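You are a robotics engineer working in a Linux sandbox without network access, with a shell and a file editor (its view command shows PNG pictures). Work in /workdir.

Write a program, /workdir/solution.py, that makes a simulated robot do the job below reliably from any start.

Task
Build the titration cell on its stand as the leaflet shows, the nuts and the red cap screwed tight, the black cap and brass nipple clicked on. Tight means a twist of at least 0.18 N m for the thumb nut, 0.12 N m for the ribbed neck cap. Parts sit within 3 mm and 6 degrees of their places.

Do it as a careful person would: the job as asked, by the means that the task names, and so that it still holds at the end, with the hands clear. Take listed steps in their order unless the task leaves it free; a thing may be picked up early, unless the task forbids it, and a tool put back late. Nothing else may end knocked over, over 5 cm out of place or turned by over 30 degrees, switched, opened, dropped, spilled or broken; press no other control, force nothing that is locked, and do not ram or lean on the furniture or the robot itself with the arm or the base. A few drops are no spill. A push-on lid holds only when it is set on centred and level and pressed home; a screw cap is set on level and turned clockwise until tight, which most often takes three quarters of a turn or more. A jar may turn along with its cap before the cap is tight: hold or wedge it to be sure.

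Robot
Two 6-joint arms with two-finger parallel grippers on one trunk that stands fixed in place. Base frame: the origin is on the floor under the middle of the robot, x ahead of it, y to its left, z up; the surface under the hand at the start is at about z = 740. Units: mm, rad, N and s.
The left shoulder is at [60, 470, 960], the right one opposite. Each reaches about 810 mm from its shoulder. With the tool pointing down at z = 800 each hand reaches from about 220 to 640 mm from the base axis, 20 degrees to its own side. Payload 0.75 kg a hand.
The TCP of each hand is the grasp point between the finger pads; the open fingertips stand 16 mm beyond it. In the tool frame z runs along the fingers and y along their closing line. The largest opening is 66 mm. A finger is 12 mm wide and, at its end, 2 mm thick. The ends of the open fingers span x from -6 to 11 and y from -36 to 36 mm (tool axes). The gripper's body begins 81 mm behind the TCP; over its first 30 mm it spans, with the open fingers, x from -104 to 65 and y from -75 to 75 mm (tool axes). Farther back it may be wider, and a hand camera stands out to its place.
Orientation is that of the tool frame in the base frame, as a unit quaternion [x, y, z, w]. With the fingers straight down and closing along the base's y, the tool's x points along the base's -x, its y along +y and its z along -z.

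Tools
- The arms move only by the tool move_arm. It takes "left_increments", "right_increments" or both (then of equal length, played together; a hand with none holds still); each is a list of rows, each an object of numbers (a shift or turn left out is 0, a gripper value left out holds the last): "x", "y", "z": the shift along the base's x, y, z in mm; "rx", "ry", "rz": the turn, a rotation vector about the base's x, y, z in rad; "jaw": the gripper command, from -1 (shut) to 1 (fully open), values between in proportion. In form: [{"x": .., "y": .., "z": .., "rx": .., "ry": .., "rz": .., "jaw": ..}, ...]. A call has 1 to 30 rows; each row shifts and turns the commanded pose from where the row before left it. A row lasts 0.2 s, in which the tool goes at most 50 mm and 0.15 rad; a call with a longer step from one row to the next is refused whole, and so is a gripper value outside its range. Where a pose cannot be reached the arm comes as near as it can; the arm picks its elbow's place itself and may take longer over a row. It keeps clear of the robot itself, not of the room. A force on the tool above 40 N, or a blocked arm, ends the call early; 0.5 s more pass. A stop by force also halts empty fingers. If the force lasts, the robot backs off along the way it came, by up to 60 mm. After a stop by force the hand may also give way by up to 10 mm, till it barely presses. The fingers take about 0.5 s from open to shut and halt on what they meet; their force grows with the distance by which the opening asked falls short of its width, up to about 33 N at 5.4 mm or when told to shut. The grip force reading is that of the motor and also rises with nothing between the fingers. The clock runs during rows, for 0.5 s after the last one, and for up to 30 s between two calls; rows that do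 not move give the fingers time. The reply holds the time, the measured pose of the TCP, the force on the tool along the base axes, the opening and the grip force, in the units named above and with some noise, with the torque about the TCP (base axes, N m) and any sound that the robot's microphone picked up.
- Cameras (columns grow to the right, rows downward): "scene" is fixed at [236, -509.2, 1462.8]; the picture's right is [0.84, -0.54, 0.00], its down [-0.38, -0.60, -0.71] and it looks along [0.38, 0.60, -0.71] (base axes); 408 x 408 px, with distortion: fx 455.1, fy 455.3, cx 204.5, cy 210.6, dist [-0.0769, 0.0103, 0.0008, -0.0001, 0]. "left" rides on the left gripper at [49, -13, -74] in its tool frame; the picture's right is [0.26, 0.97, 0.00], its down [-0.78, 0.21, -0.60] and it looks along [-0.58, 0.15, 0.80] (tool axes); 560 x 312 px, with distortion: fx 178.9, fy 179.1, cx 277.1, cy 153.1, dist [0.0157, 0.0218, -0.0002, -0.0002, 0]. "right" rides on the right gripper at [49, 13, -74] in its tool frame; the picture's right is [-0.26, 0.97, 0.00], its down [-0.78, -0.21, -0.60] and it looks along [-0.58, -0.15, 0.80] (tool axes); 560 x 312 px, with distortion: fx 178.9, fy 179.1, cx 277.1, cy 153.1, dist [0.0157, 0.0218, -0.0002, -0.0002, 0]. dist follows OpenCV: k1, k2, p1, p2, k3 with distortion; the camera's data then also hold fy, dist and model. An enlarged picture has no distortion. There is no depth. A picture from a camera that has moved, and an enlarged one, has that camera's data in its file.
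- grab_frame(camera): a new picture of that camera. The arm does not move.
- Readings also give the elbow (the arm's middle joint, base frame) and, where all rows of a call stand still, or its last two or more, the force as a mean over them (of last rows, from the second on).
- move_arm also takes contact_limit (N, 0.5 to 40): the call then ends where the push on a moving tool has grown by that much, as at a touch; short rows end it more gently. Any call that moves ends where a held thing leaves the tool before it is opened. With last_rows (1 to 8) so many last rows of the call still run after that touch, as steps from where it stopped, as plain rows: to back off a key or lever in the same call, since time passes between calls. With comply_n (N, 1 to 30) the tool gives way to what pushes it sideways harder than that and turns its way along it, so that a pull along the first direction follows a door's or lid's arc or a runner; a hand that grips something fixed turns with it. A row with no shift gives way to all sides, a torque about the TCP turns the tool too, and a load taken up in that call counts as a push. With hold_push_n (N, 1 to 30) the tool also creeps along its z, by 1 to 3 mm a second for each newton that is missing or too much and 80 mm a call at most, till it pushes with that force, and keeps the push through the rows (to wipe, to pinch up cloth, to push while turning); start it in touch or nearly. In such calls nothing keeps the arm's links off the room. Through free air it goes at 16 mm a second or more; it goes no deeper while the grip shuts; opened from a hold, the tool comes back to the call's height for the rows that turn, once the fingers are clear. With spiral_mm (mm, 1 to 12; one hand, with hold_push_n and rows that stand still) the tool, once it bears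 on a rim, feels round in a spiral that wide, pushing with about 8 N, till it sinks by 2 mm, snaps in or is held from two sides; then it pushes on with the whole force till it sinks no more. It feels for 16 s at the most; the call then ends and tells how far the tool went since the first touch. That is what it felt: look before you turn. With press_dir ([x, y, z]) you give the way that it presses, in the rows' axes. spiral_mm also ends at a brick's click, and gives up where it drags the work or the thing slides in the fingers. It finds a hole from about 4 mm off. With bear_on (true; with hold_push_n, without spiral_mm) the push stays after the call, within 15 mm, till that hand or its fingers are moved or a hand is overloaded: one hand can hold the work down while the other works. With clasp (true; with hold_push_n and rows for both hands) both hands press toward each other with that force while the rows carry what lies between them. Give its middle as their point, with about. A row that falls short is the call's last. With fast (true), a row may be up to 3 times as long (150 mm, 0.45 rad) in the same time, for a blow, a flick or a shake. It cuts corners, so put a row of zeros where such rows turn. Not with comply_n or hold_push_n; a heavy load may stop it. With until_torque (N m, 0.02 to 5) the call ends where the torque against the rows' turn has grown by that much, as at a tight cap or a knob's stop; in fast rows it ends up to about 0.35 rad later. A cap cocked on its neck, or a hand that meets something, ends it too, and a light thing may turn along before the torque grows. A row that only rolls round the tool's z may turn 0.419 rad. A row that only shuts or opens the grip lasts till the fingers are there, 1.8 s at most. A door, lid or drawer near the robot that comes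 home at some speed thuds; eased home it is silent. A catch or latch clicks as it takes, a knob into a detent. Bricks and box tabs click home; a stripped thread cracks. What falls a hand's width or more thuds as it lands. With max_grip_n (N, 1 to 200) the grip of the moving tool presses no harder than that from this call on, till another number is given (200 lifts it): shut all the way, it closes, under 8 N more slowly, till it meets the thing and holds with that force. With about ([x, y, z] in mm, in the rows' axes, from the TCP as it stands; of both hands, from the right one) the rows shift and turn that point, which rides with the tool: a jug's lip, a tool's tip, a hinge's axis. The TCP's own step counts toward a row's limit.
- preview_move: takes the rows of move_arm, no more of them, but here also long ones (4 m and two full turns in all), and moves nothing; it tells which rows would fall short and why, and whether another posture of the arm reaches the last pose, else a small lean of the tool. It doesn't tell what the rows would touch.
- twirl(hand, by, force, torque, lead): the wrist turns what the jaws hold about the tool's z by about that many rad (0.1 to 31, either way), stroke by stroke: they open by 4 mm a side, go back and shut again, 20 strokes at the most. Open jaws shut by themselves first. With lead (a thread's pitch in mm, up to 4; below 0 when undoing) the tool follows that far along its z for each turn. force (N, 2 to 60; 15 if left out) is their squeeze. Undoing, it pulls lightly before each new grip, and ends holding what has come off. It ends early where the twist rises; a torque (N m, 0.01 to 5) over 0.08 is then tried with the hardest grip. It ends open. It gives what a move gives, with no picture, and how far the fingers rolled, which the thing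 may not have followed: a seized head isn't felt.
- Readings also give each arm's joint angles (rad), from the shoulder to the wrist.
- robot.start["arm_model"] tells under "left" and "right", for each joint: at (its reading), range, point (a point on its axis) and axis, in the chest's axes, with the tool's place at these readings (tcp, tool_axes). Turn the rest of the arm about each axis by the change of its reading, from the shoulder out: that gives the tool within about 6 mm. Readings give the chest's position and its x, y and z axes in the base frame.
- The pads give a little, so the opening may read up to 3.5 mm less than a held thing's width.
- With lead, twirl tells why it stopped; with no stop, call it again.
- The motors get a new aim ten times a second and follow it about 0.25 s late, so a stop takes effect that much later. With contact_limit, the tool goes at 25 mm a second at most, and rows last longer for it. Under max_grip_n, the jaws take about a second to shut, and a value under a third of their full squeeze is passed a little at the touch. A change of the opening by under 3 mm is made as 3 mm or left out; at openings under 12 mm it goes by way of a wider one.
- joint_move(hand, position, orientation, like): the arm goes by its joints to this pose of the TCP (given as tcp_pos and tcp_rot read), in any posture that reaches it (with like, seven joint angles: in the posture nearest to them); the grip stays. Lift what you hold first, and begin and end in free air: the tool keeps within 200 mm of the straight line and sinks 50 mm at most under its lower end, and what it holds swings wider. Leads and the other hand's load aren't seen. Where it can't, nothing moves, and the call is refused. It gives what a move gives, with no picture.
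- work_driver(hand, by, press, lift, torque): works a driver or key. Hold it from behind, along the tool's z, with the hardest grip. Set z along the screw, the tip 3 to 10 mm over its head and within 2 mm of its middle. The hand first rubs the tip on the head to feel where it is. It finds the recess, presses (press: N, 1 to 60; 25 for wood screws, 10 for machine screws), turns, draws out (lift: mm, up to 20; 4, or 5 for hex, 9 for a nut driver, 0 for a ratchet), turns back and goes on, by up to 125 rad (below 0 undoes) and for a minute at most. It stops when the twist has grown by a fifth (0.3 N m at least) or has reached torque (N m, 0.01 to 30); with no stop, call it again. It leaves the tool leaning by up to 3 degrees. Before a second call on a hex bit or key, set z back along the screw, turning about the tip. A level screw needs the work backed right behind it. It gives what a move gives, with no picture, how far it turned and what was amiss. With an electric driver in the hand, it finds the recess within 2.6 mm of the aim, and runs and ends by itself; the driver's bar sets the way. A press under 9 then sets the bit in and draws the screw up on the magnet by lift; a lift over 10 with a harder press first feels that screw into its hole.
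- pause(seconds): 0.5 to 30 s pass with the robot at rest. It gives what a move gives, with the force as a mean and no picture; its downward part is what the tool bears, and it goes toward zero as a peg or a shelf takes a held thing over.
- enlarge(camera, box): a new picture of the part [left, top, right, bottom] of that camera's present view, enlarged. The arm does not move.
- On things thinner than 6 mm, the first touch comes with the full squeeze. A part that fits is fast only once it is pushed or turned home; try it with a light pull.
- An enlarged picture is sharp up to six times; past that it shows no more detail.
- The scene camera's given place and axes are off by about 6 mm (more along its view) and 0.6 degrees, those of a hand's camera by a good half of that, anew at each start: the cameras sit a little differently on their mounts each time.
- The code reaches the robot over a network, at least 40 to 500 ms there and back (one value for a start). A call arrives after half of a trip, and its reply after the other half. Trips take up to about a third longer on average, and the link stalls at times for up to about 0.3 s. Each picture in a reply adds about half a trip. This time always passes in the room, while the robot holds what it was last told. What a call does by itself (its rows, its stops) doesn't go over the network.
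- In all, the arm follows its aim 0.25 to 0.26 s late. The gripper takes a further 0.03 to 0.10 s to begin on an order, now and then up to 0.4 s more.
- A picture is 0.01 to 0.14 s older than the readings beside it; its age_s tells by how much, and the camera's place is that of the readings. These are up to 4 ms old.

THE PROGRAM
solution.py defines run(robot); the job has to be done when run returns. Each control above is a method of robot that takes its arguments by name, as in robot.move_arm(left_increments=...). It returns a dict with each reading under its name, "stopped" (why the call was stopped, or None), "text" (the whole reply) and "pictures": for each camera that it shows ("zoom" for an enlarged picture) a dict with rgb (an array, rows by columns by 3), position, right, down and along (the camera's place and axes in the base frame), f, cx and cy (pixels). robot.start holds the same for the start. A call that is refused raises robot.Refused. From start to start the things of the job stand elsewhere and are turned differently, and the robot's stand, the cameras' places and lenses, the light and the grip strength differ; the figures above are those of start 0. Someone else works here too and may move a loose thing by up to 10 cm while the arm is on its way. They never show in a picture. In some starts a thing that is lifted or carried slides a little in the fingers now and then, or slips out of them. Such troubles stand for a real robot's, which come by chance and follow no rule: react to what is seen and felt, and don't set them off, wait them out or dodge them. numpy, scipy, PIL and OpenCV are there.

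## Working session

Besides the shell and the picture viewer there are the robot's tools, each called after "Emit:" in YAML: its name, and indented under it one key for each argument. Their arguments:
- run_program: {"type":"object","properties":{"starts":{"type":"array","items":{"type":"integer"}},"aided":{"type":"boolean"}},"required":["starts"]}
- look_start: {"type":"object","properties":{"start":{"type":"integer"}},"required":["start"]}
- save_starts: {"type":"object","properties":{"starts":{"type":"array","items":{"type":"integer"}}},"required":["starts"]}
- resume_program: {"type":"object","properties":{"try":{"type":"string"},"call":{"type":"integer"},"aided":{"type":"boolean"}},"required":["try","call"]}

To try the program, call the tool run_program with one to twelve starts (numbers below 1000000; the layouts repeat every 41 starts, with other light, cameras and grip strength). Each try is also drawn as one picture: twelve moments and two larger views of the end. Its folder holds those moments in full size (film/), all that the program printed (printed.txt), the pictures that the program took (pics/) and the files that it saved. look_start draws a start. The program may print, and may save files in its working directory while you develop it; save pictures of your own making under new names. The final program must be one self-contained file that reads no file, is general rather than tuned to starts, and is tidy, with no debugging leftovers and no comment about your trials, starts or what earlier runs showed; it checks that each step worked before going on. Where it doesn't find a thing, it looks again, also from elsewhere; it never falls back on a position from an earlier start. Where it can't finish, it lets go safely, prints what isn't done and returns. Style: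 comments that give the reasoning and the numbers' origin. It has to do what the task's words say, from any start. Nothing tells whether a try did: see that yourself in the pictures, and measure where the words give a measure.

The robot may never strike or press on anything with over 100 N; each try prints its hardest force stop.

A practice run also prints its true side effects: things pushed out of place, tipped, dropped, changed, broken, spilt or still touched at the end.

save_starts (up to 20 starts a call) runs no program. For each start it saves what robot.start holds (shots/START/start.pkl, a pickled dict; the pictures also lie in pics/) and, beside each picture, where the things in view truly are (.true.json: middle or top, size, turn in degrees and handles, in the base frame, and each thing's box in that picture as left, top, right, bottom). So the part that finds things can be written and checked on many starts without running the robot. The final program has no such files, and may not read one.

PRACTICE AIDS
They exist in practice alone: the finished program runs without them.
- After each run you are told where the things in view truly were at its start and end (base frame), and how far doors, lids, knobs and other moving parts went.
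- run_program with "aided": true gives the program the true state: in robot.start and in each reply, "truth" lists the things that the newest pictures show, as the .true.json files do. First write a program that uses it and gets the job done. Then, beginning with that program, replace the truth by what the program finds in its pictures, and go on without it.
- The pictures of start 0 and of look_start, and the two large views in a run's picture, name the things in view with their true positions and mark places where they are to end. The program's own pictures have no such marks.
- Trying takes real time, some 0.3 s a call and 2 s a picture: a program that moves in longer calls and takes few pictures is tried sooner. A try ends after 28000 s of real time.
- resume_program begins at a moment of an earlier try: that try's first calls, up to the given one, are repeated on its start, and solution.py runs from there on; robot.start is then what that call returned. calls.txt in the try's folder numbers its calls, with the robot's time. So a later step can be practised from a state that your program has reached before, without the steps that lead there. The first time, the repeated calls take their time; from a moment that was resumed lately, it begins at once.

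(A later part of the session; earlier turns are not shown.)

```bash
cd /workdir; cat src/40_arm.py src/50_vision.py
```

```text
# ----------------------------------------------------------------------------
# The arms.
# ----------------------------------------------------------------------------

# Link lengths and the upper arm's crook, as they follow from the joints'
# points in robot.start["arm_model"].
UPPER_ARM, FOREARM, HAND, CROOK = 305.85, 300.0, 199.8, 0.19597
OPENING = 66.0

# How far the real hand may be from the readings. The task's "2 to 6 degrees"
# are mostly fixed offsets of the joints; then come bending under the arm's
# weight (rad per N m) and the shoulder's place and lean.
ARM_SPREAD = [0.035] * 6 + [0, 3e-4, 5e-4, 5e-3, 5e-3, 0] + [2, 2, 2, 0.004, 0.004, 0]
# What that model leaves over; it is new after about 100 mm of travel.
SLACK_SPREAD = [0.25] * 3 + [0.0015] * 3

# A joint stops short of its aim: it sags (rad per N m of weight), and its
# friction holds it back against the way it moves (rad, and rad per N m).
# These are first guesses; Arm.lag learns the rest from the readings.
SAG = np.array([0, -2.4, -1.3, -15, 0, 0]) / 1000
DRAG = np.array([2.6, 7.0, 7.5, 2.0, 3.0, 3.0]) / 1000
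LOAD_DRAG = np.array([0, 1.2, 0, 0, 0, 0]) / 1000
# The joints' stiffness (N m per rad), from their lag while the hand presses.
STIFFNESS = np.array([180, 250, 550, 25, 40, 19])


class Arm:
    """Steers the real hand, not the command, and is the frame of that hand."""
    parent = None
    rides_on = Frame.rides_on
    point = Frame.point

    def __init__(self, robot, belief, side):
        self.robot, self.side, self.sign = robot, side, 1 if side == "right" else -1
        model = robot.start["arm_model"][side]
        self.shoulder = np.add(model["point"][1], robot.start["chest position"])
        self.limits = np.delete(model["range"], 2, 0)      # the third joint is a dummy
        self.q = np.delete(model["at"], 2)
        self.gap, self.force = robot.start[side + "_finger_gap"], np.zeros(3)
        self.errors = np.zeros(len(ARM_SPREAD) + len(SLACK_SPREAD))
        belief.enlist(self, ARM_SPREAD + SLACK_SPREAD)
        self.way, self.lag = np.ones(6), np.zeros((2, 6))
        self.aim = self.command = self.other = None
        self.held, self.snapped = 0.0, False      # the opening with which it holds a thing

    # --- kinematics ---

    def chain(self, q):
        """The hand's pose, and each joint's axis and a point on it."""
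        swung = rz(self.sign * q[0])
        elbow = self.shoulder + swung @ ry(q[1] + CROOK)[:, 2] * UPPER_ARM
        fore = swung @ ry(q[1] + q[2])
        wrist = elbow + fore[:, 2] * FOREARM
        rolled = fore @ rz(self.sign * q[3])
        R = rolled @ ry(q[4]) @ rz(self.sign * q[5])
        axes = np.array([self.sign * EZ, swung[:, 1], swung[:, 1],
                         self.sign * fore[:, 2], rolled[:, 1], self.sign * R[:, 2]])
        pivots = np.array([self.shoulder, self.shoulder, elbow, wrist, wrist, wrist])
        return wrist + R[:, 2] * HAND, R, axes, pivots

    def rates(self, q):
        p, _, axes, pivots = self.chain(q)
        return np.vstack([np.cross(axes, p - pivots).T, axes.T])

    def weight(self, q):
        """Torque of the arm's weight at each joint (N m), from rough masses (kg)."""
        _, R, axes, pivots = self.chain(q)
        shoulder, elbow, wrist = pivots[1:4]
        places = np.array([(shoulder + elbow) / 2, (elbow + wrist) / 2, wrist, wrist + 80 * R[:, 2]])
        masses = np.array([1.2, 1.0, 0.4, 0.9]) * (np.arange(6)[:, None] <= [1, 2, 3, 5])
        moments = masses @ places - masses.sum(1)[:, None] * pivots
        return -9.81e-3 * (moments[:, 1] * axes[:, 0] - moments[:, 0] * axes[:, 1])

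    def bent(self, q):
        return q + self.errors[:6] + self.errors[6:12] * self.weight(q)

    def pose(self, q=None):
        """Where the real hand is at these readings."""
        p, R, _, _ = self.chain(self.bent(self.q if q is None else q))
        W, e = turn(self.errors[15:18]), self.errors
        return self.shoulder + W @ (p - self.shoulder) + e[12:15] + e[18:21], turn(e[21:]) @ W @ R

    def solve(self, p, R):
        """The readings at which the real hand has this pose; None if out of reach."""
        W, e = turn(self.errors[15:18]), self.errors
        R = W.T @ turn(-e[21:]) @ R
        wrist = (p - e[12:15] - e[18:21] - self.shoulder) @ W - R[:, 2] * HAND
        cos = (wrist @ wrist - UPPER_ARM ** 2 - FOREARM ** 2) / (2 * UPPER_ARM * FOREARM)
        # Nearly straight, the elbow answers a mm with a degree; folded up, the
        # hand comes too near the upper arm and the trunk.
        if not -0.75 < cos < 0.985:
            return None
        bend = np.arccos(cos)
        rise = (np.arctan2(norm(wrist[:2]), wrist[2])
                - np.arctan2(FOREARM * np.sin(bend), UPPER_ARM + FOREARM * cos))
        M = (rz(bearing(wrist)) @ ry(rise + bend)).T @ R
        flip = 1 if M[0, 2] >= 0 else -1
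        q = np.array([self.sign * bearing(wrist), rise - CROOK, bend + CROOK,
                      self.sign * bearing(flip * M[:, 2]), flip * lean(M),
                      self.sign * np.arctan2(flip * M[2, 1], -flip * M[2, 0])])
        q = q - (self.bent(q) - q)
        return q if ((q > self.limits[:, 0] + 0.08) & (q < self.limits[:, 1] - 0.08)).all() else None

    def jacobian(self, about):
        J = np.zeros((6, len(self.belief.cov)))
        p = self.pose()[0]
        at_hand = twist_map(p, np.eye(3), about)
        joints = at_hand @ self.rates(self.bent(self.q))
        J[:, self.states] = np.hstack([joints, joints * self.weight(self.q),
                                       twist_map(self.shoulder, np.eye(3), about), at_hand])
        return J

    def absorb(self, change):
        self.errors += change

    def bodies(self, q=None):
        """Its two fingers, its palm and its two links."""
        q = self.q if q is None else q
        (p, R), joints = self.pose(q), self.chain(self.bent(q))[3][1:4]
        return ([Body([FINGER], p + s * R[:, 1] * self.gap / 2, R * [1, s, 1]) for s in (1, -1)] + [Body(PALM, p, R)]
                + [Body([LINK], a, swing(EZ, unit(b - a))) for a, b in zip(joints, joints[1:])])

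    def sharpened(self, q, p, R=None):
        """Joint readings come in whole mrad; a pose read with them is finer."""
        p0, R0, _, _ = self.chain(q)
        J = self.rates(q)
        A, b = [np.eye(6) / 4e-4, J[:3] / 0.08], [np.zeros(6), (p - p0) / 0.08]
        if R is not None:
            A, b = [np.eye(6) / 4e-3, J[:3] / 0.05, J[3:] / 2e-4], [b[0], (p - p0) / 0.05, rotvec(R @ R0.T) / 2e-4]
        return q + np.linalg.lstsq(np.vstack(A), np.concatenate(b), rcond=None)[0]

    def note(self, reply):
        q = self.sharpened(np.delete(reply[self.side + "_joint angles"], 2), reply[self.side + "_tcp_pos"])
        keep = np.exp(-norm(self.rates(q) @ (q - self.q) * [1, 1, 1, 200, 200, 200]) / 100)
        self.belief.fade(slice(self.states.stop - 6, self.states.stop), keep, SLACK_SPREAD)
        self.errors[18:] *= keep
        self.q, self.gap = q, reply[self.side + "_finger_gap"]
        self.force = np.array(reply.get(self.side + "_mean force", reply[self.side + "_ft_force"]))

    # --- motion ---

    def call(self, name, **arguments):
        reply = getattr(self.robot, name)(**arguments)
        self.note(reply)
        self.other.note(reply)
        self.snapped |= "snap" in reply["text"]
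        return reply

    def lead(self, q):
        """By how much the aim has to be ahead for the joints to come to q."""
        weight = self.weight(q)
        return (SAG * weight + self.way * (DRAG + LOAD_DRAG * abs(weight))
                + (self.lag[0] * (1 - self.way) + self.lag[1] * (1 + self.way)) / 2)

    def relax(self):
        """Aims at where the hand would stay without friction, so that it neither
        presses on what it holds nor creeps when it is shaken."""
        self.way = np.zeros(6)
        self.send(self.rows([self.q + self.lead(self.q)]))

    def anchor(self):
        """Rows only add to the command, which no reading gives. A joint move
        to where the hand is makes the command known."""
        self.aim = self.q + self.lead(self.q)
        p, R, _, _ = self.chain(self.aim)
        self.command = p, R
        self.call("joint_move", hand=self.side, position=p.tolist(),
                  orientation=Rotation.from_matrix(R).as_quat().tolist(),
                  like=np.insert(self.aim, 2, 0).tolist())

    def rows(self, aims, most=0.13):
        """Rows through these joint aims, split to stay under 50 mm and `most` rad."""
        rows = []
        for aim in aims:
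            steps = np.array([self.rates(q) @ (aim - self.aim) for q in (self.aim, (self.aim + aim) / 2, aim)])
            count = 1 + int(max(norm(steps[:, :3]).max() / 42, norm(steps[:, 3:]).max() / most))
            for q in np.linspace(self.aim, aim, count + 1)[1:]:
                (p, R, _, _), (p0, R0) = self.chain(q), self.command
                # Rounded as the robot rounds them, or the command would drift.
                shift, spin = (p - p0).round(1), (rotvec(R @ R0.T) / DEG).round(2) * DEG
                self.command = p0 + shift, turn(spin) @ R0
                rows.append(dict(zip(("x", "y", "z", "rx", "ry", "rz"), np.r_[shift, spin].tolist())))
            self.aim = aim
        return rows

    def send(self, rows, **options):
        for first in range(0, len(rows), 30):
            reply = self.call("move_arm", **{self.side + "_increments": rows[first:first + 30]}, **options)
            if reply["stopped"] or "out of reach" in reply["text"]:
                self.anchor()
                break
        if self.gap < 0.6 * self.held:
            self.held = 0.0
            raise Lost("it slipped out of the %s hand" % self.side)
        return reply

    def follow(self, path, learn=0.6, jaw=None):
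        """Through these readings, one to a row, with friction allowed for."""
        aims, last = [], self.q
        for q in path:
            self.way = np.where(abs(q - last) > 5e-4, np.sign(q - last), self.way)
            aims.append(q + self.lead(q))
            last = q
        rows = self.rows(aims)
        if jaw is not None and not self.held:
            rows[0]["jaw"] = float(2 * jaw / OPENING - 1)
        reply = self.send(rows)
        # Each aim also has some chance error, so only a share of a miss is learnt.
        miss = learn * np.clip(path[-1] - self.q, -0.02, 0.02)
        self.lag += miss * (0.75 + np.outer([-0.25, 0.25], self.way))
        return reply

    def bear(self, q, force):
        """Pushes straight down from q. A goal beyond what the hand touches would
        not do: the shoulder stays behind, the wrist goes on, and the push is askew."""
        return self.send(self.rows([q + self.lead(q) - force * self.rates(q)[2] / 1000 / STIFFNESS]))

    def roll(self, to, step, **options):
        """Turns the last joint alone, `step` rad to a row; the others rest on their friction."""
        return self.send(self.rows([np.r_[self.aim[:5], self.sign * to]], step), **options)

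    def joint_path(self, start, goal, step=30):
        """Evenly in the joints, about `step` mm to a row."""
        change = goal - start
        span = max(norm(self.rates((start + goal) / 2)[:3] @ change), abs(change).max() * 250)
        return list(np.linspace(start, goal, 2 + int(span / step))[1:])

    def line(self, start, goal, step=10):
        """Straight from one pose to another; None if some of it is out of reach."""
        shift, spin = goal[0] - start[0], rotvec(goal[1] @ start[1].T)
        count = 1 + int(max(norm(shift), norm(spin) * 150) / step)
        path = [self.solve(start[0] + k * shift, turn(k * spin) @ start[1])
                for k in np.arange(1, count + 1) / count]
        return None if any(q is None for q in path) else path

    def eased(self, path):
        """The same path with its last step drawn out, so that nothing overshoots."""
        before = path[-2] if len(path) > 1 else self.q
        return path[:-1] + [before + k * (path[-1] - before) for k in (0.6, 0.9, 1)]

    def jaw(self, opening, **options):
        self.held = 0.0
        return self.send([{"jaw": float(2 * min(opening, OPENING) / OPENING - 1)}, {}], **options)


# ----------------------------------------------------------------------------
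# Seeing: the outlines of known solids are laid on the edges of a picture.
# ----------------------------------------------------------------------------

# An edge counts by half where the colour changes by this much to a pixel,
# which is about three times the cameras' grain after smoothing.
EDGE = 4.0
# A hand's camera aims along this line above its picture's middle, clear of the fingers.
SIGHT = unit([0, -0.45, 1])
# The corners of the part of the bench that the hands can work on.
BENCH = (230, -330), (790, 560)


class Camera(Frame):
    def __init__(self, robot, belief, name, arms, arm=None):
        picture = robot.start["pictures"][name]
        p, R = self.given(picture)
        # The spreads are the task's figures for how the mounts differ.
        spread = [6, 6, 8, 0.01, 0.01, 0.01]
        if arm:
            p0, R0, _, _ = arm.chain(arm.q)
            p, R, spread = (p - p0) @ R0, R0.T @ R, [3, 3, 3, 0.006, 0.006, 0.006]
        super().__init__(belief, arm, p, R, spread)
        self.robot, self.name, self.arms, self.mount = robot, name, arms, (p, R)
        self.lens = picture["f"], np.array([picture["cx"], picture["cy"]]), picture["dist"][:2]
        self.size = np.array(picture["rgb"].shape[1::-1])

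    @staticmethod
    def given(picture):
        axes = np.array([picture["right"], picture["down"], picture["along"]]).T
        return np.array(picture["position"], float), Rotation.from_matrix(axes).as_matrix()

    def pixels(self, P, pose=None):
        """Where points lie in the whole, distorted picture."""
        (p, R), (f, centre, (k1, k2)) = pose or self.pose(), self.lens
        X = (P - p) @ R
        x = np.clip(X[..., :2] / np.maximum(X[..., 2:], 1), -3, 3)
        rr = np.minimum((x * x).sum(-1, keepdims=True), 3)
        return f * x * (1 + k1 * rr + k2 * rr * rr) + centre

    def shoot(self, P=None, margin=0.0):
        """A view enlarged round the points and a margin (mm), or else the whole."""
        low, high = np.zeros(2), self.size.astype(float)
        if P is not None:
            u = np.clip(self.pixels(P), 0, self.size)
            extra = margin * self.lens[0] / norm(P.mean(0) - self.pose()[0])
            # Beyond six times a picture shows no more.
            half = self.size * np.clip(((np.ptp(u, axis=0) + 2 * extra) / self.size).max(), 1 / 6, 1) / 2
            middle = np.clip((u.min(0) + u.max(0)) / 2, half, self.size - half)
            low, high = np.maximum(middle - half, 0), np.minimum(middle + half, self.size)
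        picture = self.robot.enlarge(camera=self.name, box=[*low.tolist(), *high.tolist()])["pictures"]["zoom"]
        if self.parent:
            # The arm may have crept since it was read; the picture tells by how much.
            p, R = self.given(picture)
            R = R @ self.mount[1].T
            self.parent.q = self.parent.sharpened(self.parent.q, p - R @ self.mount[0], R)
        return View(self, picture)


class View:
    """An undistorted picture."""

    def __init__(self, camera, picture):
        self.camera, self.f = camera, picture["f"]
        self.centre = np.array([picture["cx"], picture["cy"]])
        self.image = cv2.GaussianBlur(picture["rgb"].astype(np.float32), (0, 0), 0.8)
        self.size = np.array(self.image.shape[1::-1])
        self.hands = [body for arm in camera.arms for body in arm.bodies()[:2 if arm is camera.parent else None]]
        self.maps = None
        self.refresh()

    def refresh(self):
        self.eye, self.axes = self.camera.pose()

    def project(self, P):
        X = (P - self.eye) @ self.axes
        return self.f * X[..., :2] / np.maximum(X[..., 2:], 1e-3) + self.centre

    def hit(self, u, z):
        """Where the sight line through a pixel comes down to the height z."""
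        ray = self.axes @ np.r_[(u - self.centre) / self.f, 1]
        return self.eye + ray * (z - self.eye[2]) / min(ray[2], -0.1)

    def scale(self):
        """Pixels to a mm on the bench."""
        return self.f / norm(self.hit(self.size / 2, TABLE) - self.eye)

    def inside(self, u, margin=3):
        return ((u > margin) & (u < self.size - 1 - margin)).all(-1)

    def across(self, P, T):
        """The direction, in the picture, across edges with these tangents."""
        return unit(self.project(P + 0.05 * T) - self.project(P))[..., ::-1] * [1, -1]

    def rates(self, P, n, about):
        """How a shift, and a turn round `about`, move the points along n (px)."""
        X = (P - self.eye) @ self.axes
        g = (np.c_[n, -(n * X[:, :2]).sum(1) / X[:, 2]] * self.f / X[:, 2:]) @ self.axes.T
        return np.c_[g, np.cross(P - about, g)]

    def outline(self, body, blockers, margin=3):
        """Those edge points of a body that the camera can see, 6 px apart."""
        P, T, N = body.edges(self.eye, max(6 * norm(body.middle - self.eye) / self.f, 0.8))
        seen = np.flatnonzero(self.inside(self.project(P), margin))
        # Tested a hair off the surface, and toward the eye where one solid meets another.
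        test = P + 0.05 * N + 0.8 * unit(self.eye - P)
        for blocker in [body] + blockers:
            seen = seen[~blocker.hides(self.eye, test[seen])]
        return P[seen], T[seen]

    def peaks(self, u, n, reach):
        """Offsets and strengths (0 to 1) of the edges crossed by short lines along n."""
        s = np.arange(-reach - 2, reach + 3, dtype=np.float32)
        profile = 0
        for k in (-2.5, 0, 2.5):
            at = ((u + k * n[:, ::-1] * [1, -1])[:, None] + s[:, None] * n[:, None]).astype(np.float32)
            profile = profile + cv2.remap(self.image, at[..., 0], at[..., 1], cv2.INTER_LINEAR,
                                          borderMode=cv2.BORDER_REPLICATE)
        slope = norm(profile[:, 2:] - profile[:, :-2]) / 6
        a, b, c = slope[:, :-2], slope[:, 1:-1], slope[:, 2:]
        top = (b >= a) & (b > c) & (b > 0.3 * EDGE)
        offsets = s[2:-2] + np.where(top, 0.5 * (a - c) / np.minimum(a - 2 * b + c, -1e-6), 0)
        return offsets, np.where(top, b * b / (b * b + EDGE ** 2), 0)

    def edge_maps(self):
        """At half size, for each of 12 directions: how much an edge stands out there."""
        if self.maps is None:
            small = cv2.resize(self.image, None, fx=0.5, fy=0.5, interpolation=cv2.INTER_AREA)
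            gx, gy = (cv2.Sobel(small, cv2.CV_32F, *d) / 16 for d in ((1, 0), (0, 1)))
            xx, xy, yy = (gx * gx).sum(2), (gx * gy).sum(2), (gy * gy).sum(2)
            total, maps = xx + yy + 1e-6, []
            for angle in np.arange(12) * np.pi / 6:
                along = np.clip(((xx - yy) * np.cos(angle) + 2 * xy * np.sin(angle)) / total, 0, 1)
                m = (along ** 3 * total / (total + EDGE ** 2)).astype(np.float32)
                m = cv2.GaussianBlur(cv2.dilate(m, np.ones((2, 2))), (0, 0), 1.0)
                maps.append(m - 0.7 * cv2.blur(m, (15, 15)))
            self.maps = np.array(maps)
        return self.maps

    def tints(self):
        """Red and blue against green, and brightness (of less weight: it goes with
        the light), as logarithms of their ratios to the bench top. That takes out
        the camera's cast; the top is the pale thing that fills most of a view."""
        ratios = np.log((self.image + 10) / (np.percentile(self.image, 70, (0, 1)) + 10))
        return ratios @ np.array([[1, -1, 0], [0, -1, 1], [0.133, 0.133, 0.133]], np.float32).T

    def blobs(self, colour, radius, blockers):
        """Strength and pixel of patches about so wide, apart from the blockers,
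        that have this colour or, with no colour given, any edges."""
        if colour is None:
            mask = self.edge_maps().max(0).clip(0)
        else:
            mask = (norm(self.tints()[::2, ::2] - colour) < 0.45 * norm(colour)).astype(np.float32)
        v, u = np.mgrid[0:mask.shape[0]:2, 0:mask.shape[1]:2]
        rays = np.c_[(2 * np.c_[u.ravel(), v.ravel()] - self.centre) / self.f, np.ones(u.size)] @ self.axes.T
        P = self.eye + rays * (TABLE - self.eye[2]) / np.minimum(rays[:, 2:], -0.1)
        taken = ((P[:, :2] < BENCH[0]) | (P[:, :2] > BENCH[1])).any(1)
        for blocker in blockers:
            taken |= blocker.hides(self.eye, P)
        taken = cv2.dilate(taken.reshape(u.shape).astype(np.uint8), np.ones((3, 3)))
        mask = mask * (1 - cv2.resize(taken, mask.shape[::-1]))
        size = radius * self.scale() / 2
        inner, outer = (cv2.GaussianBlur(mask, (0, 0), k * size, borderType=cv2.BORDER_CONSTANT) for k in (0.7, 1.6))
        strength = inner - outer
        tops = np.argwhere((strength == cv2.dilate(strength, np.ones((7, 7)))) & (strength > 0.015))
        return [(strength[y, x], 2.0 * np.array([x, y])) for y, x in tops]

    def shifts(self, P, T, reach, count):
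        """The best few shifts (px) of an outline, each with its score."""
        maps, half, skip = self.edge_maps(), int(reach / 2) + 1, max(1, len(P) // 250)
        P, T = P[::skip], T[::skip]
        directions = np.round(bearing(self.across(P, T).T) / np.pi * 12).astype(int) % 12
        score = np.zeros((2 * half + 1, 2 * half + 1), np.float32)
        for (x, y), d in zip(np.round((self.project(P) - 0.5) / 2).astype(int) - half, directions):
            x0, y0 = max(x, 0), max(y, 0)
            part = maps[d, y0:max(y + 2 * half + 1, 0), x0:max(x + 2 * half + 1, 0)]
            score[y0 - y:y0 - y + part.shape[0], x0 - x:x0 - x + part.shape[1]] += part
        best = []
        for _ in range(count):
            y, x = np.unravel_index(score.argmax(), score.shape)
            best.append((score[y, x] / len(P), 2.0 * np.array([x - half, y - half])))
            score[max(y - 3, 0):y + 4, max(x - 3, 0):x + 4] = -np.inf
        return best


class Fit:
    """Moves things, as far as what is known allows, onto the edges of one view."""

    def __init__(self, view, things, blockers):
        self.view, self.things, self.blockers = view, things, blockers
        self.bodies = [thing.body() for thing in things]
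        self.A = np.vstack([thing.jacobian(body.middle) - view.camera.jacobian(body.middle)
                            for thing, body in zip(things, self.bodies)])
        # The models are a little off too: by 0.06 mm, and 0.2 % in size, hence in depth.
        self.prior = self.A @ things[0].belief.cov @ self.A.T
        for i, body in enumerate(self.bodies):
            ray = 0.002 * (body.middle - view.eye)
            self.prior[6 * i:6 * i + 6, 6 * i:6 * i + 6] += (
                np.diag([0.06] * 3 + [0.1 / body.size] * 3) ** 2 + np.pad(np.outer(ray, ray), (0, 3)))
        self.twist, self.information, self.support, self.count = None, None, None, None

    def outlines(self, twist, margin=3):
        bodies = [b.moved(x, b.middle) for b, x in zip(self.bodies, twist.reshape(-1, 6))]
        return [self.view.outline(b, [o for o in bodies if o is not b] + self.blockers, margin)
                for b in bodies]

    def starts(self, count):
        """First guesses: where a search finds the first thing and those that go with it."""
        view, middle, size = self.view, self.bodies[0].middle, len(self.prior)
        together = [i for i, thing in enumerate(self.things) if thing.rides_on(self.things[0])]
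        outlines = self.outlines(np.zeros(size), -100)
        P, T = (np.vstack(a) for a in zip(*[outlines[i] for i in together]))
        if len(P) < 8:
            return [np.zeros(size)]
        # What is uncertain splits into shifts of the outline, which are searched
        # all at once, and changes of its shape, which are tried one by one.
        G = np.pad(view.rates(np.array([P.mean(0)] * 2), np.eye(2), middle), ((0, 0), (0, size - 6)))
        spread = G @ self.prior @ G.T
        gain = np.linalg.solve(spread, G @ self.prior).T
        reach = 3 * np.sqrt(np.linalg.eigvalsh(spread)[1])
        values, vectors = np.linalg.eigh(self.prior - gain @ G @ self.prior)
        root = vectors * np.sqrt(np.maximum(values, 0))
        _, change, modes = np.linalg.svd(view.rates(P, view.across(P, T), middle) @ root[:6] / len(P) ** 0.5, False)
        levels = [np.linspace(-1, 1, 2 * n + 1) * 2.4 * n / (n + 0.5) for n in np.minimum(
            (change[:3] / 2.2).astype(int), (5, 2, 1))]
        found = []
        for level in itertools.product(*levels):
            twist = root @ modes[:3].T @ level
            if norm(level) < 2.7:
                outlines = self.outlines(twist, -reach / 2)
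                P, T = (np.vstack(a) for a in zip(*[outlines[i] for i in together]))
                for score, shift in view.shifts(P, T, reach + 2, count) if len(P) > 7 else ():
                    found.append((score, twist + gain @ shift))
        found.sort(key=lambda f: -f[0])
        return [twist for _, twist in found[:count]] or [np.zeros(size)]

    def refine(self, twist, blurs):
        """Each point is drawn to the edges near it, `near` shrinking from round to round."""
        view, stiffness, size = self.view, np.linalg.inv(self.prior), len(self.prior)
        for blur in blurs:
            outlines = self.outlines(twist)
            owner = np.concatenate([np.full(len(P), i) for i, (P, _) in enumerate(outlines)])
            count = np.bincount(owner, minlength=len(outlines))
            if len(owner) < 8:
                return twist, np.zeros((size, size)), 0.0 * count, count
            P, T = (np.vstack(a) for a in zip(*outlines))
            n, J, step = view.across(P, T), np.zeros((len(P), size)), np.zeros(size)
            offsets, strengths = view.peaks(view.project(P), n, int(3 * blur) + 2)
            for i, body in enumerate(self.bodies):
                mine = owner == i
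                J[mine, 6 * i:6 * i + 6] = view.rates(P[mine], n[mine], body.middle + twist[6 * i:6 * i + 3])
            for _ in range(6):
                pull = strengths * np.exp(-0.5 * ((offsets - (J @ step)[:, None]) / blur) ** 2)
                total = pull.sum(1)
                weight = total / (total + 0.25)
                # Neighbouring points err together, so each counts for a quarter.
                weighted = J.T * weight / (4 * blur ** 2)
                information = weighted @ J
                step = np.linalg.solve(information + stiffness,
                                       weighted @ ((pull * offsets).sum(1) / (total + 1e-9)) - stiffness @ twist)
            twist = twist + step
        return twist, information, np.bincount(owner, weight, len(count)) / np.maximum(count, 1), count

    def run(self, count=3):
        def merit(result):
            twist, _, support, points = result
            return support @ points / (points.sum() + 10) - 0.002 * twist @ np.linalg.solve(self.prior, twist)

        self.twist, self.information, self.support, self.count = max(
            (self.refine(twist, (5, 2.5, 1.4, 0.9)) for twist in self.starts(count)), key=merit)
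        return self

    def accept(self):
        self.things[0].belief.update(self.A, self.prior, self.twist, self.information)
```

```bash
cd /workdir; cat src/60_bench.py src/70_find.py
```

```text
# ----------------------------------------------------------------------------
# The bench: what stands where, how a hand gets somewhere, where to look from.
# ----------------------------------------------------------------------------

# The play of a part in a pocket or a hole.
SLOT_SPREAD = [0.6, 0.6, 0.2, 0.015, 0.015, 0]


def compose(a, b):
    return a[0] + a[1] @ b[0], a[1] @ b[1]


def inverse(a):
    return -a[0] @ a[1], a[1].T


def raised(pose, height):
    return pose[0] + height * EZ, pose[1]


class Room:
    """What one hand, and what it carries, has to keep clear of."""
    # The robot keeps its arms apart by their readings, which may be this far off.
    ARMS_APART = 25

    def __init__(self, bench, arm, skip=(), also=(), alone=False):
        self.arm = arm
        things = [t for t in bench.things if t not in skip]
        self.standing = [t.body() for t in things if not t.rides_on(arm)]
        self.other = [] if alone else arm.other.bodies() + list(also)
        self.cargo = [t.kind.skin @ t.R.T + t.p for t in things if t.parent is arm]

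    def left(self, q, gap=None, far=25.0):
        """The clearance at these joint readings, if it is under `far`."""
        arm, aside = self.arm, EY * (self.arm.gap if gap is None else gap) / 2
        p, R = arm.pose(q)
        P = np.vstack([FINGER_SKIN + aside, FINGER_SKIN * [1, -1, 1] - aside, PALM_SKIN, *self.cargo]) @ R.T + p
        forearm = np.linspace(*arm.chain(arm.bent(q))[3][2:4], 8)
        far = min(far, P[:, 2].min() - TABLE, P[:, 0].min() - 150)
        for bodies, extra in ((self.standing, 0), (self.other, self.ARMS_APART)):
            for body in bodies:
                if norm(body.middle - p) < body.size + 280:
                    far = body.clearance(P, far + extra) - extra
                if body.corners[:, 2].max() > forearm[:, 2].min() - 100:
                    far = body.clearance(forearm, far + extra + LINK.radius) - extra - LINK.radius
        return far


def strain(q):
    """How awkward a posture is, counted like mm of clearance: a nearly straight
    elbow, and a nearly straight wrist, whose two rolls then race each other."""
    return 12 * max(0, 0.65 - (q[2] - CROOK)) + 15 * max(0, 0.35 - abs(q[4])) + 0.5 * abs(q[3])


class Bench:
    def __init__(self, robot):
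        self.robot, self.belief = robot, Belief()
        self.named, self.things = {}, []      # all things, and those whose place is known
        self.left, self.right = self.arms = [Arm(robot, self.belief, side) for side in ("left", "right")]
        self.left.other, self.right.other = self.right, self.left
        self.scene = Camera(robot, self.belief, "scene", self.arms)
        for arm in self.arms:
            arm.camera = Camera(robot, self.belief, arm.side, self.arms, arm)
            arm.anchor()

    def add(self, name, kind, parent=None, at=(480, 50, TABLE)):
        """A thing in its place on another, or else about the middle of the bench."""
        thing = self.named[name] = Thing(self.belief, name, kind)
        thing.put(parent, at, np.eye(3), SLOT_SPREAD)
        thing.home = parent and (parent, at)
        return thing

    def family(self, thing):
        return [t for t in self.named.values() if t.rides_on(thing)]

    # --- moving ---

    def rest(self, arm):
        """High up at its own side, clear of the other arm's work."""
        return arm.solve(np.array([330, -arm.sign * 330, 1020.0]), tool(arm.sign * 0.5, 0.2))

    def shaft(self, arm, room, q):
        """Ways straight up from a posture, by rising height, that are no tighter than it."""
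        ways, start, least = [[q]], arm.pose(q), min(room.left(q) - 2.5, 12)
        for height in (30, 60, 100, 150, 210):
            last = arm.pose(ways[-1][-1])
            # Where the arm is too short to rise straight, the hand draws back as it rises.
            for back in (0, 20, 50):
                goal = last[0] + back * unit(arm.shoulder - last[0]) * [1, 1, 0]
                leg = arm.line(last, (np.r_[goal[:2], start[0][2] + height], start[1]), 12)
                if leg and min(room.left(s) for s in leg) > least:
                    ways.append(ways[-1] + leg)
                    break
            else:
                break
        return ways

    def go(self, arm, goal, jaw=None):
        """Up as far as need be, across with 18 mm to spare, and down to the goal."""
        room, best = Room(self, arm), (2.0, None)
        gap = max(arm.gap, jaw or 0)

        def routes():
            yield [arm.q], [], [goal]
            ups, downs = self.shaft(arm, room, arm.q), self.shaft(arm, room, goal)
            pairs = sorted(itertools.product(ups, downs), key=lambda pair: len(pair[0]) + len(pair[1]))
            yield from ((up, [], down) for up, down in pairs[1:])
            yield from ((up, [self.rest(arm)], down) for up, down in pairs)

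        for up, via, down in routes():
            stops, spare = [up[-1], *via, down[-1]], 18.0
            across = [q for a, b in zip(stops, stops[1:]) for q in arm.joint_path(a, b, 25)]
            for q in [up[-1], *across[::-1]]:
                spare = room.left(q, gap, spare)
                if spare <= best[0]:
                    break
            else:
                best = spare, (up, across, down)
                if spare >= 18:
                    break
        if best[1] is None:
            raise Trouble("the %s arm has no free way" % arm.side)
        up, across, down = best[1]
        if len(up) > 1:
            arm.follow(up[1:], learn=0)
        arm.follow(arm.eased(across), jaw=jaw)
        if len(down) > 1:
            arm.follow(arm.eased(down[-2::-1]))

    def park(self, arm):
        if abs(arm.q - self.rest(arm)).max() > 0.1:
            self.go(arm, self.rest(arm))

    # --- looking ---

    def blockers(self, view, skip=()):
        return view.hands + [t.body() for t in self.things if t not in skip]

    def vantage(self, arm, target, bodies, radius, unlike=(), also=(), near=190):
        """Goes where its camera sees most of the bodies within `radius` of the
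        target, from a side unlike the given sight lines. False if nowhere."""
        room, camera, options = Room(self, arm, also=also), arm.camera, []
        jaw = None if arm.held else OPENING
        blockers = [b for b in room.standing + room.other[:5] if norm(b.middle - target) < b.size + 250]
        sight = camera.R @ SIGHT
        for swung, tilt, distance in itertools.product(
                (0, -0.35, 0.35, -0.7, 0.7), (0.2, 0.45, 0.7, 0.9, 1.1), (near, near + 45, near + 100)):
            R = tool(bearing(target - arm.shoulder) + swung, tilt)
            q = arm.solve(target - R @ (camera.p + sight * distance), R)
            if q is not None:
                novelty = min([norm(np.cross(R @ sight, unit(line))) for line in unlike] + [0.9])
                worth = novelty * np.sin(1.2 * tilt + 0.6) * (near / distance) ** 0.5 - 0.02 * strain(q)
                options.append((worth - 0.03 * abs(q - arm.q).max(), q, target - R @ sight * distance))
        best, best_q = 0.0, None
        for worth, q, eye in sorted(options, key=lambda option: -option[0]):
            if worth > best and room.left(q, jaw) >= 22:
                share = 1.0
                for body in bodies:
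                    P, _, N = body.edges(eye, 2 + radius / 10)
                    P = (P + 0.05 * N + 0.8 * unit(eye - P))[norm(P - target) < radius]
                    P = P[~body.hides(eye, P)]
                    count = len(P)
                    for blocker in blockers:
                        P = P[~blocker.hides(eye, P)]
                    share *= (len(P) + 1) / (count + 1)
                if worth * share > best:
                    best, best_q = worth * share, q
        if best_q is not None:
            self.go(arm, best_q, jaw)
        return best_q is not None

    def fit(self, view, *things):
        """Lays the things on the view. True, and learnt from, if the first is there."""
        view.refresh()
        fit = Fit(view, things, self.blockers(view, things)).run()
        good = fit.count[0] >= 12 and fit.support[0] > 0.4
        if good:
            fit.accept()
        return good


# ----------------------------------------------------------------------------
# Finding things whose place is not known.
# ----------------------------------------------------------------------------

class Finder(Bench):
    # A thing in full view shows edges along 0.5 (glass) to 0.75 of its outline;
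    # laid on some other thing, the outline gets 0.4 at most.
    SURE, LIKELY, MAYBE = 0.6, 0.45, 0.3
    # Points whose views, about 200 by 350 mm each, cover the bench with overlap.
    GRID = [np.array([x, y, TABLE + 10]) for i, y in enumerate((400, 220, 40, -70, -220))
            for x in (380, 520, 660)[::(-1) ** i]]

    def overlook(self, target, margin=105, arm=None, swung=0.0, tilt=0.15, roll=0.0, distance=330):
        """Views from high above, as steep as the arm's reach allows: one, or none."""
        arm = arm or (self.left if target[1] > 0 else self.right)
        camera = arm.camera
        self.park(arm.other)
        room = Room(self, arm)
        for tilt in np.arange(tilt, 1.0, 0.15):
            R = tool(bearing(target - arm.shoulder) + swung, tilt, roll)
            q = arm.solve(target - R @ (camera.p + camera.R @ SIGHT * distance), R)
            if q is not None and strain(q) < 4 and room.left(q, OPENING) >= 22:
                self.go(arm, q, OPENING)
                return [camera.shoot(target[None], margin)]
        return []

    def match(self, thing, family, view, pixel, rests):
        """How well the thing, resting in one of these ways and with its patch near
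        the pixel, can be made to fit: a share of its outline, and the pose."""
        kind, blockers, guesses = thing.kind, self.blockers(view, family), []
        patch, reach = kind.patch[:3], (6 + 0.5 * kind.patch[3]) * view.scale()
        for rest in rests:
            # A turn by one step moves the outline by 7 px, the width of an edge in the maps.
            size = norm((kind.skin - patch) @ rest[:2].T).max() * view.scale()
            turns = int(2 * np.pi * size / 7) if kind.keyed or abs(rest[2, 2]) < 0.9 else 1
            height = TABLE - ((kind.skin - patch) @ rest[2]).min()
            for R in (rz(2 * np.pi * i / turns) @ rest for i in range(turns)):
                P, T = view.outline(Body(kind.solids, view.hit(pixel, height) - R @ patch, R), [], -reach)
                for score, shift in view.shifts(P, T, reach, 1) if len(P) > 7 else ():
                    guesses.append((score * len(P) ** 0.5, view.hit(pixel + shift, height) - R @ patch, R))
        best, tried = (0.0, None), []
        for _, p, R in sorted(guesses, key=lambda guess: -guess[0]):
            if len(tried) < 3 and all(abs(R - other).max() > 0.15 for other in tried):
                tried.append(R)
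                thing.put(None, p, R, [4, 4, 1, 0.01, 0.01, 0.04])
                fit = Fit(view, family, blockers).run(1)
                whole = sum(len(view.outline(body, [], -np.inf)[0]) for body in fit.bodies)
                found = fit.bodies[0].moved(fit.twist[:6], fit.bodies[0].middle)
                share = fit.support @ fit.count / (fit.count.sum() + 0.4 * (whole - fit.count.sum()))
                if share > best[0]:
                    best = share, (np.r_[found.p[:2], p[2]], turn(EZ * fit.twist[5]) @ R)
        return best

    def pick_out(self, thing, family, views, rests):
        """The best match among the likeliest patches of some views."""
        blobs = [(strength, view, pixel) for view in views for strength, pixel in view.blobs(
            thing.kind.colour, thing.kind.patch[3], self.blockers(view, family))]
        best = 0.0, None
        for strength, view, pixel in sorted(blobs, key=lambda blob: -blob[0])[:6]:
            m = self.match(thing, family, view, pixel, rests)
            self.log("  blob", thing.name, strength, views.index(view), m[0], m[1] and m[1][0], m[1] and bearing(m[1][1][:, 0]) / DEG)
            best = max(best, m, key=lambda match: match[0])
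            if best[0] > self.SURE:
                break
        return best

    def find(self, thing, views=(), rests=(np.eye(3),)):
        """Looks in the given views, then round its last place and on over the whole
        bench, and then all over again from other sides."""
        family, last = self.family(thing), np.r_[thing.pose()[0][:2], TABLE + 10]
        self.things = [t for t in self.things if t not in family]
        points = [last] + sorted(self.GRID, key=lambda point: norm(point - last))
        fresh = (self.overlook(point, 115, swung=swung, tilt=tilt)
                 for swung, tilt in ((0, 0.15), (0.6, 0.45), (-0.6, 0.45)) for point in points)
        for views in itertools.chain([views], fresh):
            share, pose = self.pick_out(thing, family, views, rests)
            if self.MAYBE < share < self.SURE:
                middle = pose[0] + pose[1] @ thing.kind.skin.mean(0)
                views = self.overlook(middle, thing.kind.radius + 40, tilt=0.3, distance=300)
                share, pose = self.pick_out(thing, family, views, rests)
            self.log("find", thing.name, share, pose and pose[0])
            if share > self.LIKELY:
                thing.put(None, *pose, [2.5, 2.5, 0.05, 0, 0, 0.02 * (thing.kind.keyed or lean(pose[1]) > 1)])
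                self.things += family
                return
        raise Trouble("the %s is nowhere to be seen" % thing.name)

    def calibrate(self, stand):
        """Finds each arm's errors by looking at the stand from unlike postures."""
        stand.loosen([25, 25, 0, 0, 0, 0.06])
        for arm in self.arms:
            seen = 0
            # The first views are fitted far from the truth; they are taken again at the end.
            for tilt, swung, roll in ((0.1, 0, 0), (0.7, -0.4, 0.5), (0.6, 0.4, -0.6), (0.3, 0.3, 1.2),
                                      (0.4, -0.3, -1.2), (0.75, 0, 0), (0.1, 0, 0)):
                for view in self.overlook(stand.point(0, 0, 60), 95, arm, swung, tilt, roll, 290):
                    seen += self.fit(view, stand)
            if seen < 4:
                raise Trouble("the %s hand's camera does not make out the stand" % arm.side)

    def find_leaflet(self):
        """It leans by 30 degrees at the far end of the hands' reach, and only has to
        be kept clear of. Its panels look alike, so the fit is begun at several places."""
        leaflet, fits = self.add("leaflet", LEAFLET), []
        for view in self.overlook(np.array([760, 130, 850.0]), 280, tilt=0.9, distance=480):
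            for y in range(-40, 260, 35):
                leaflet.put(None, [720, y, TABLE + 4], ry(30 * DEG), [15, 12, 1, 0, 0.005, 0.04])
                fit = Fit(view, [leaflet], self.blockers(view)).run(2)
                fits.append((fit.support[0], fit.bodies[0].moved(fit.twist, fit.bodies[0].middle)))
        support, body = max(fits, key=lambda fit: fit[0], default=(0, None))
        self.log("leaflet", support, body and body.p)
        if support > self.LIKELY:
            leaflet.put(None, body.p, body.R, np.zeros(6))
            self.things.append(leaflet)

    def survey(self):
        stand = self.add("stand", STAND)
        self.find(stand)
        # Its two long sides are alike but for the label, which faces the worker.
        if stand.R[0, 1] < 0:
            stand.R = stand.R @ rz(np.pi)
        self.calibrate(stand)
        self.find_leaflet()
        tray, rack = self.add("tray", TRAY), self.add("rack", RACK)
        for name, (kind, x, y) in POCKETS.items():
            self.add(name, kind, tray, (x, y, 4 - kind.foot))
        for name, (kind, x) in HOLES.items():
            self.add(name, kind, rack, (x, 0, RACK.top))
        views = [view for point in self.GRID for view in self.overlook(point)]
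        for thing in [tray, rack] + [self.add(name, kind) for name, kind in LOOSE.items()]:
            self.find(thing, views)
```

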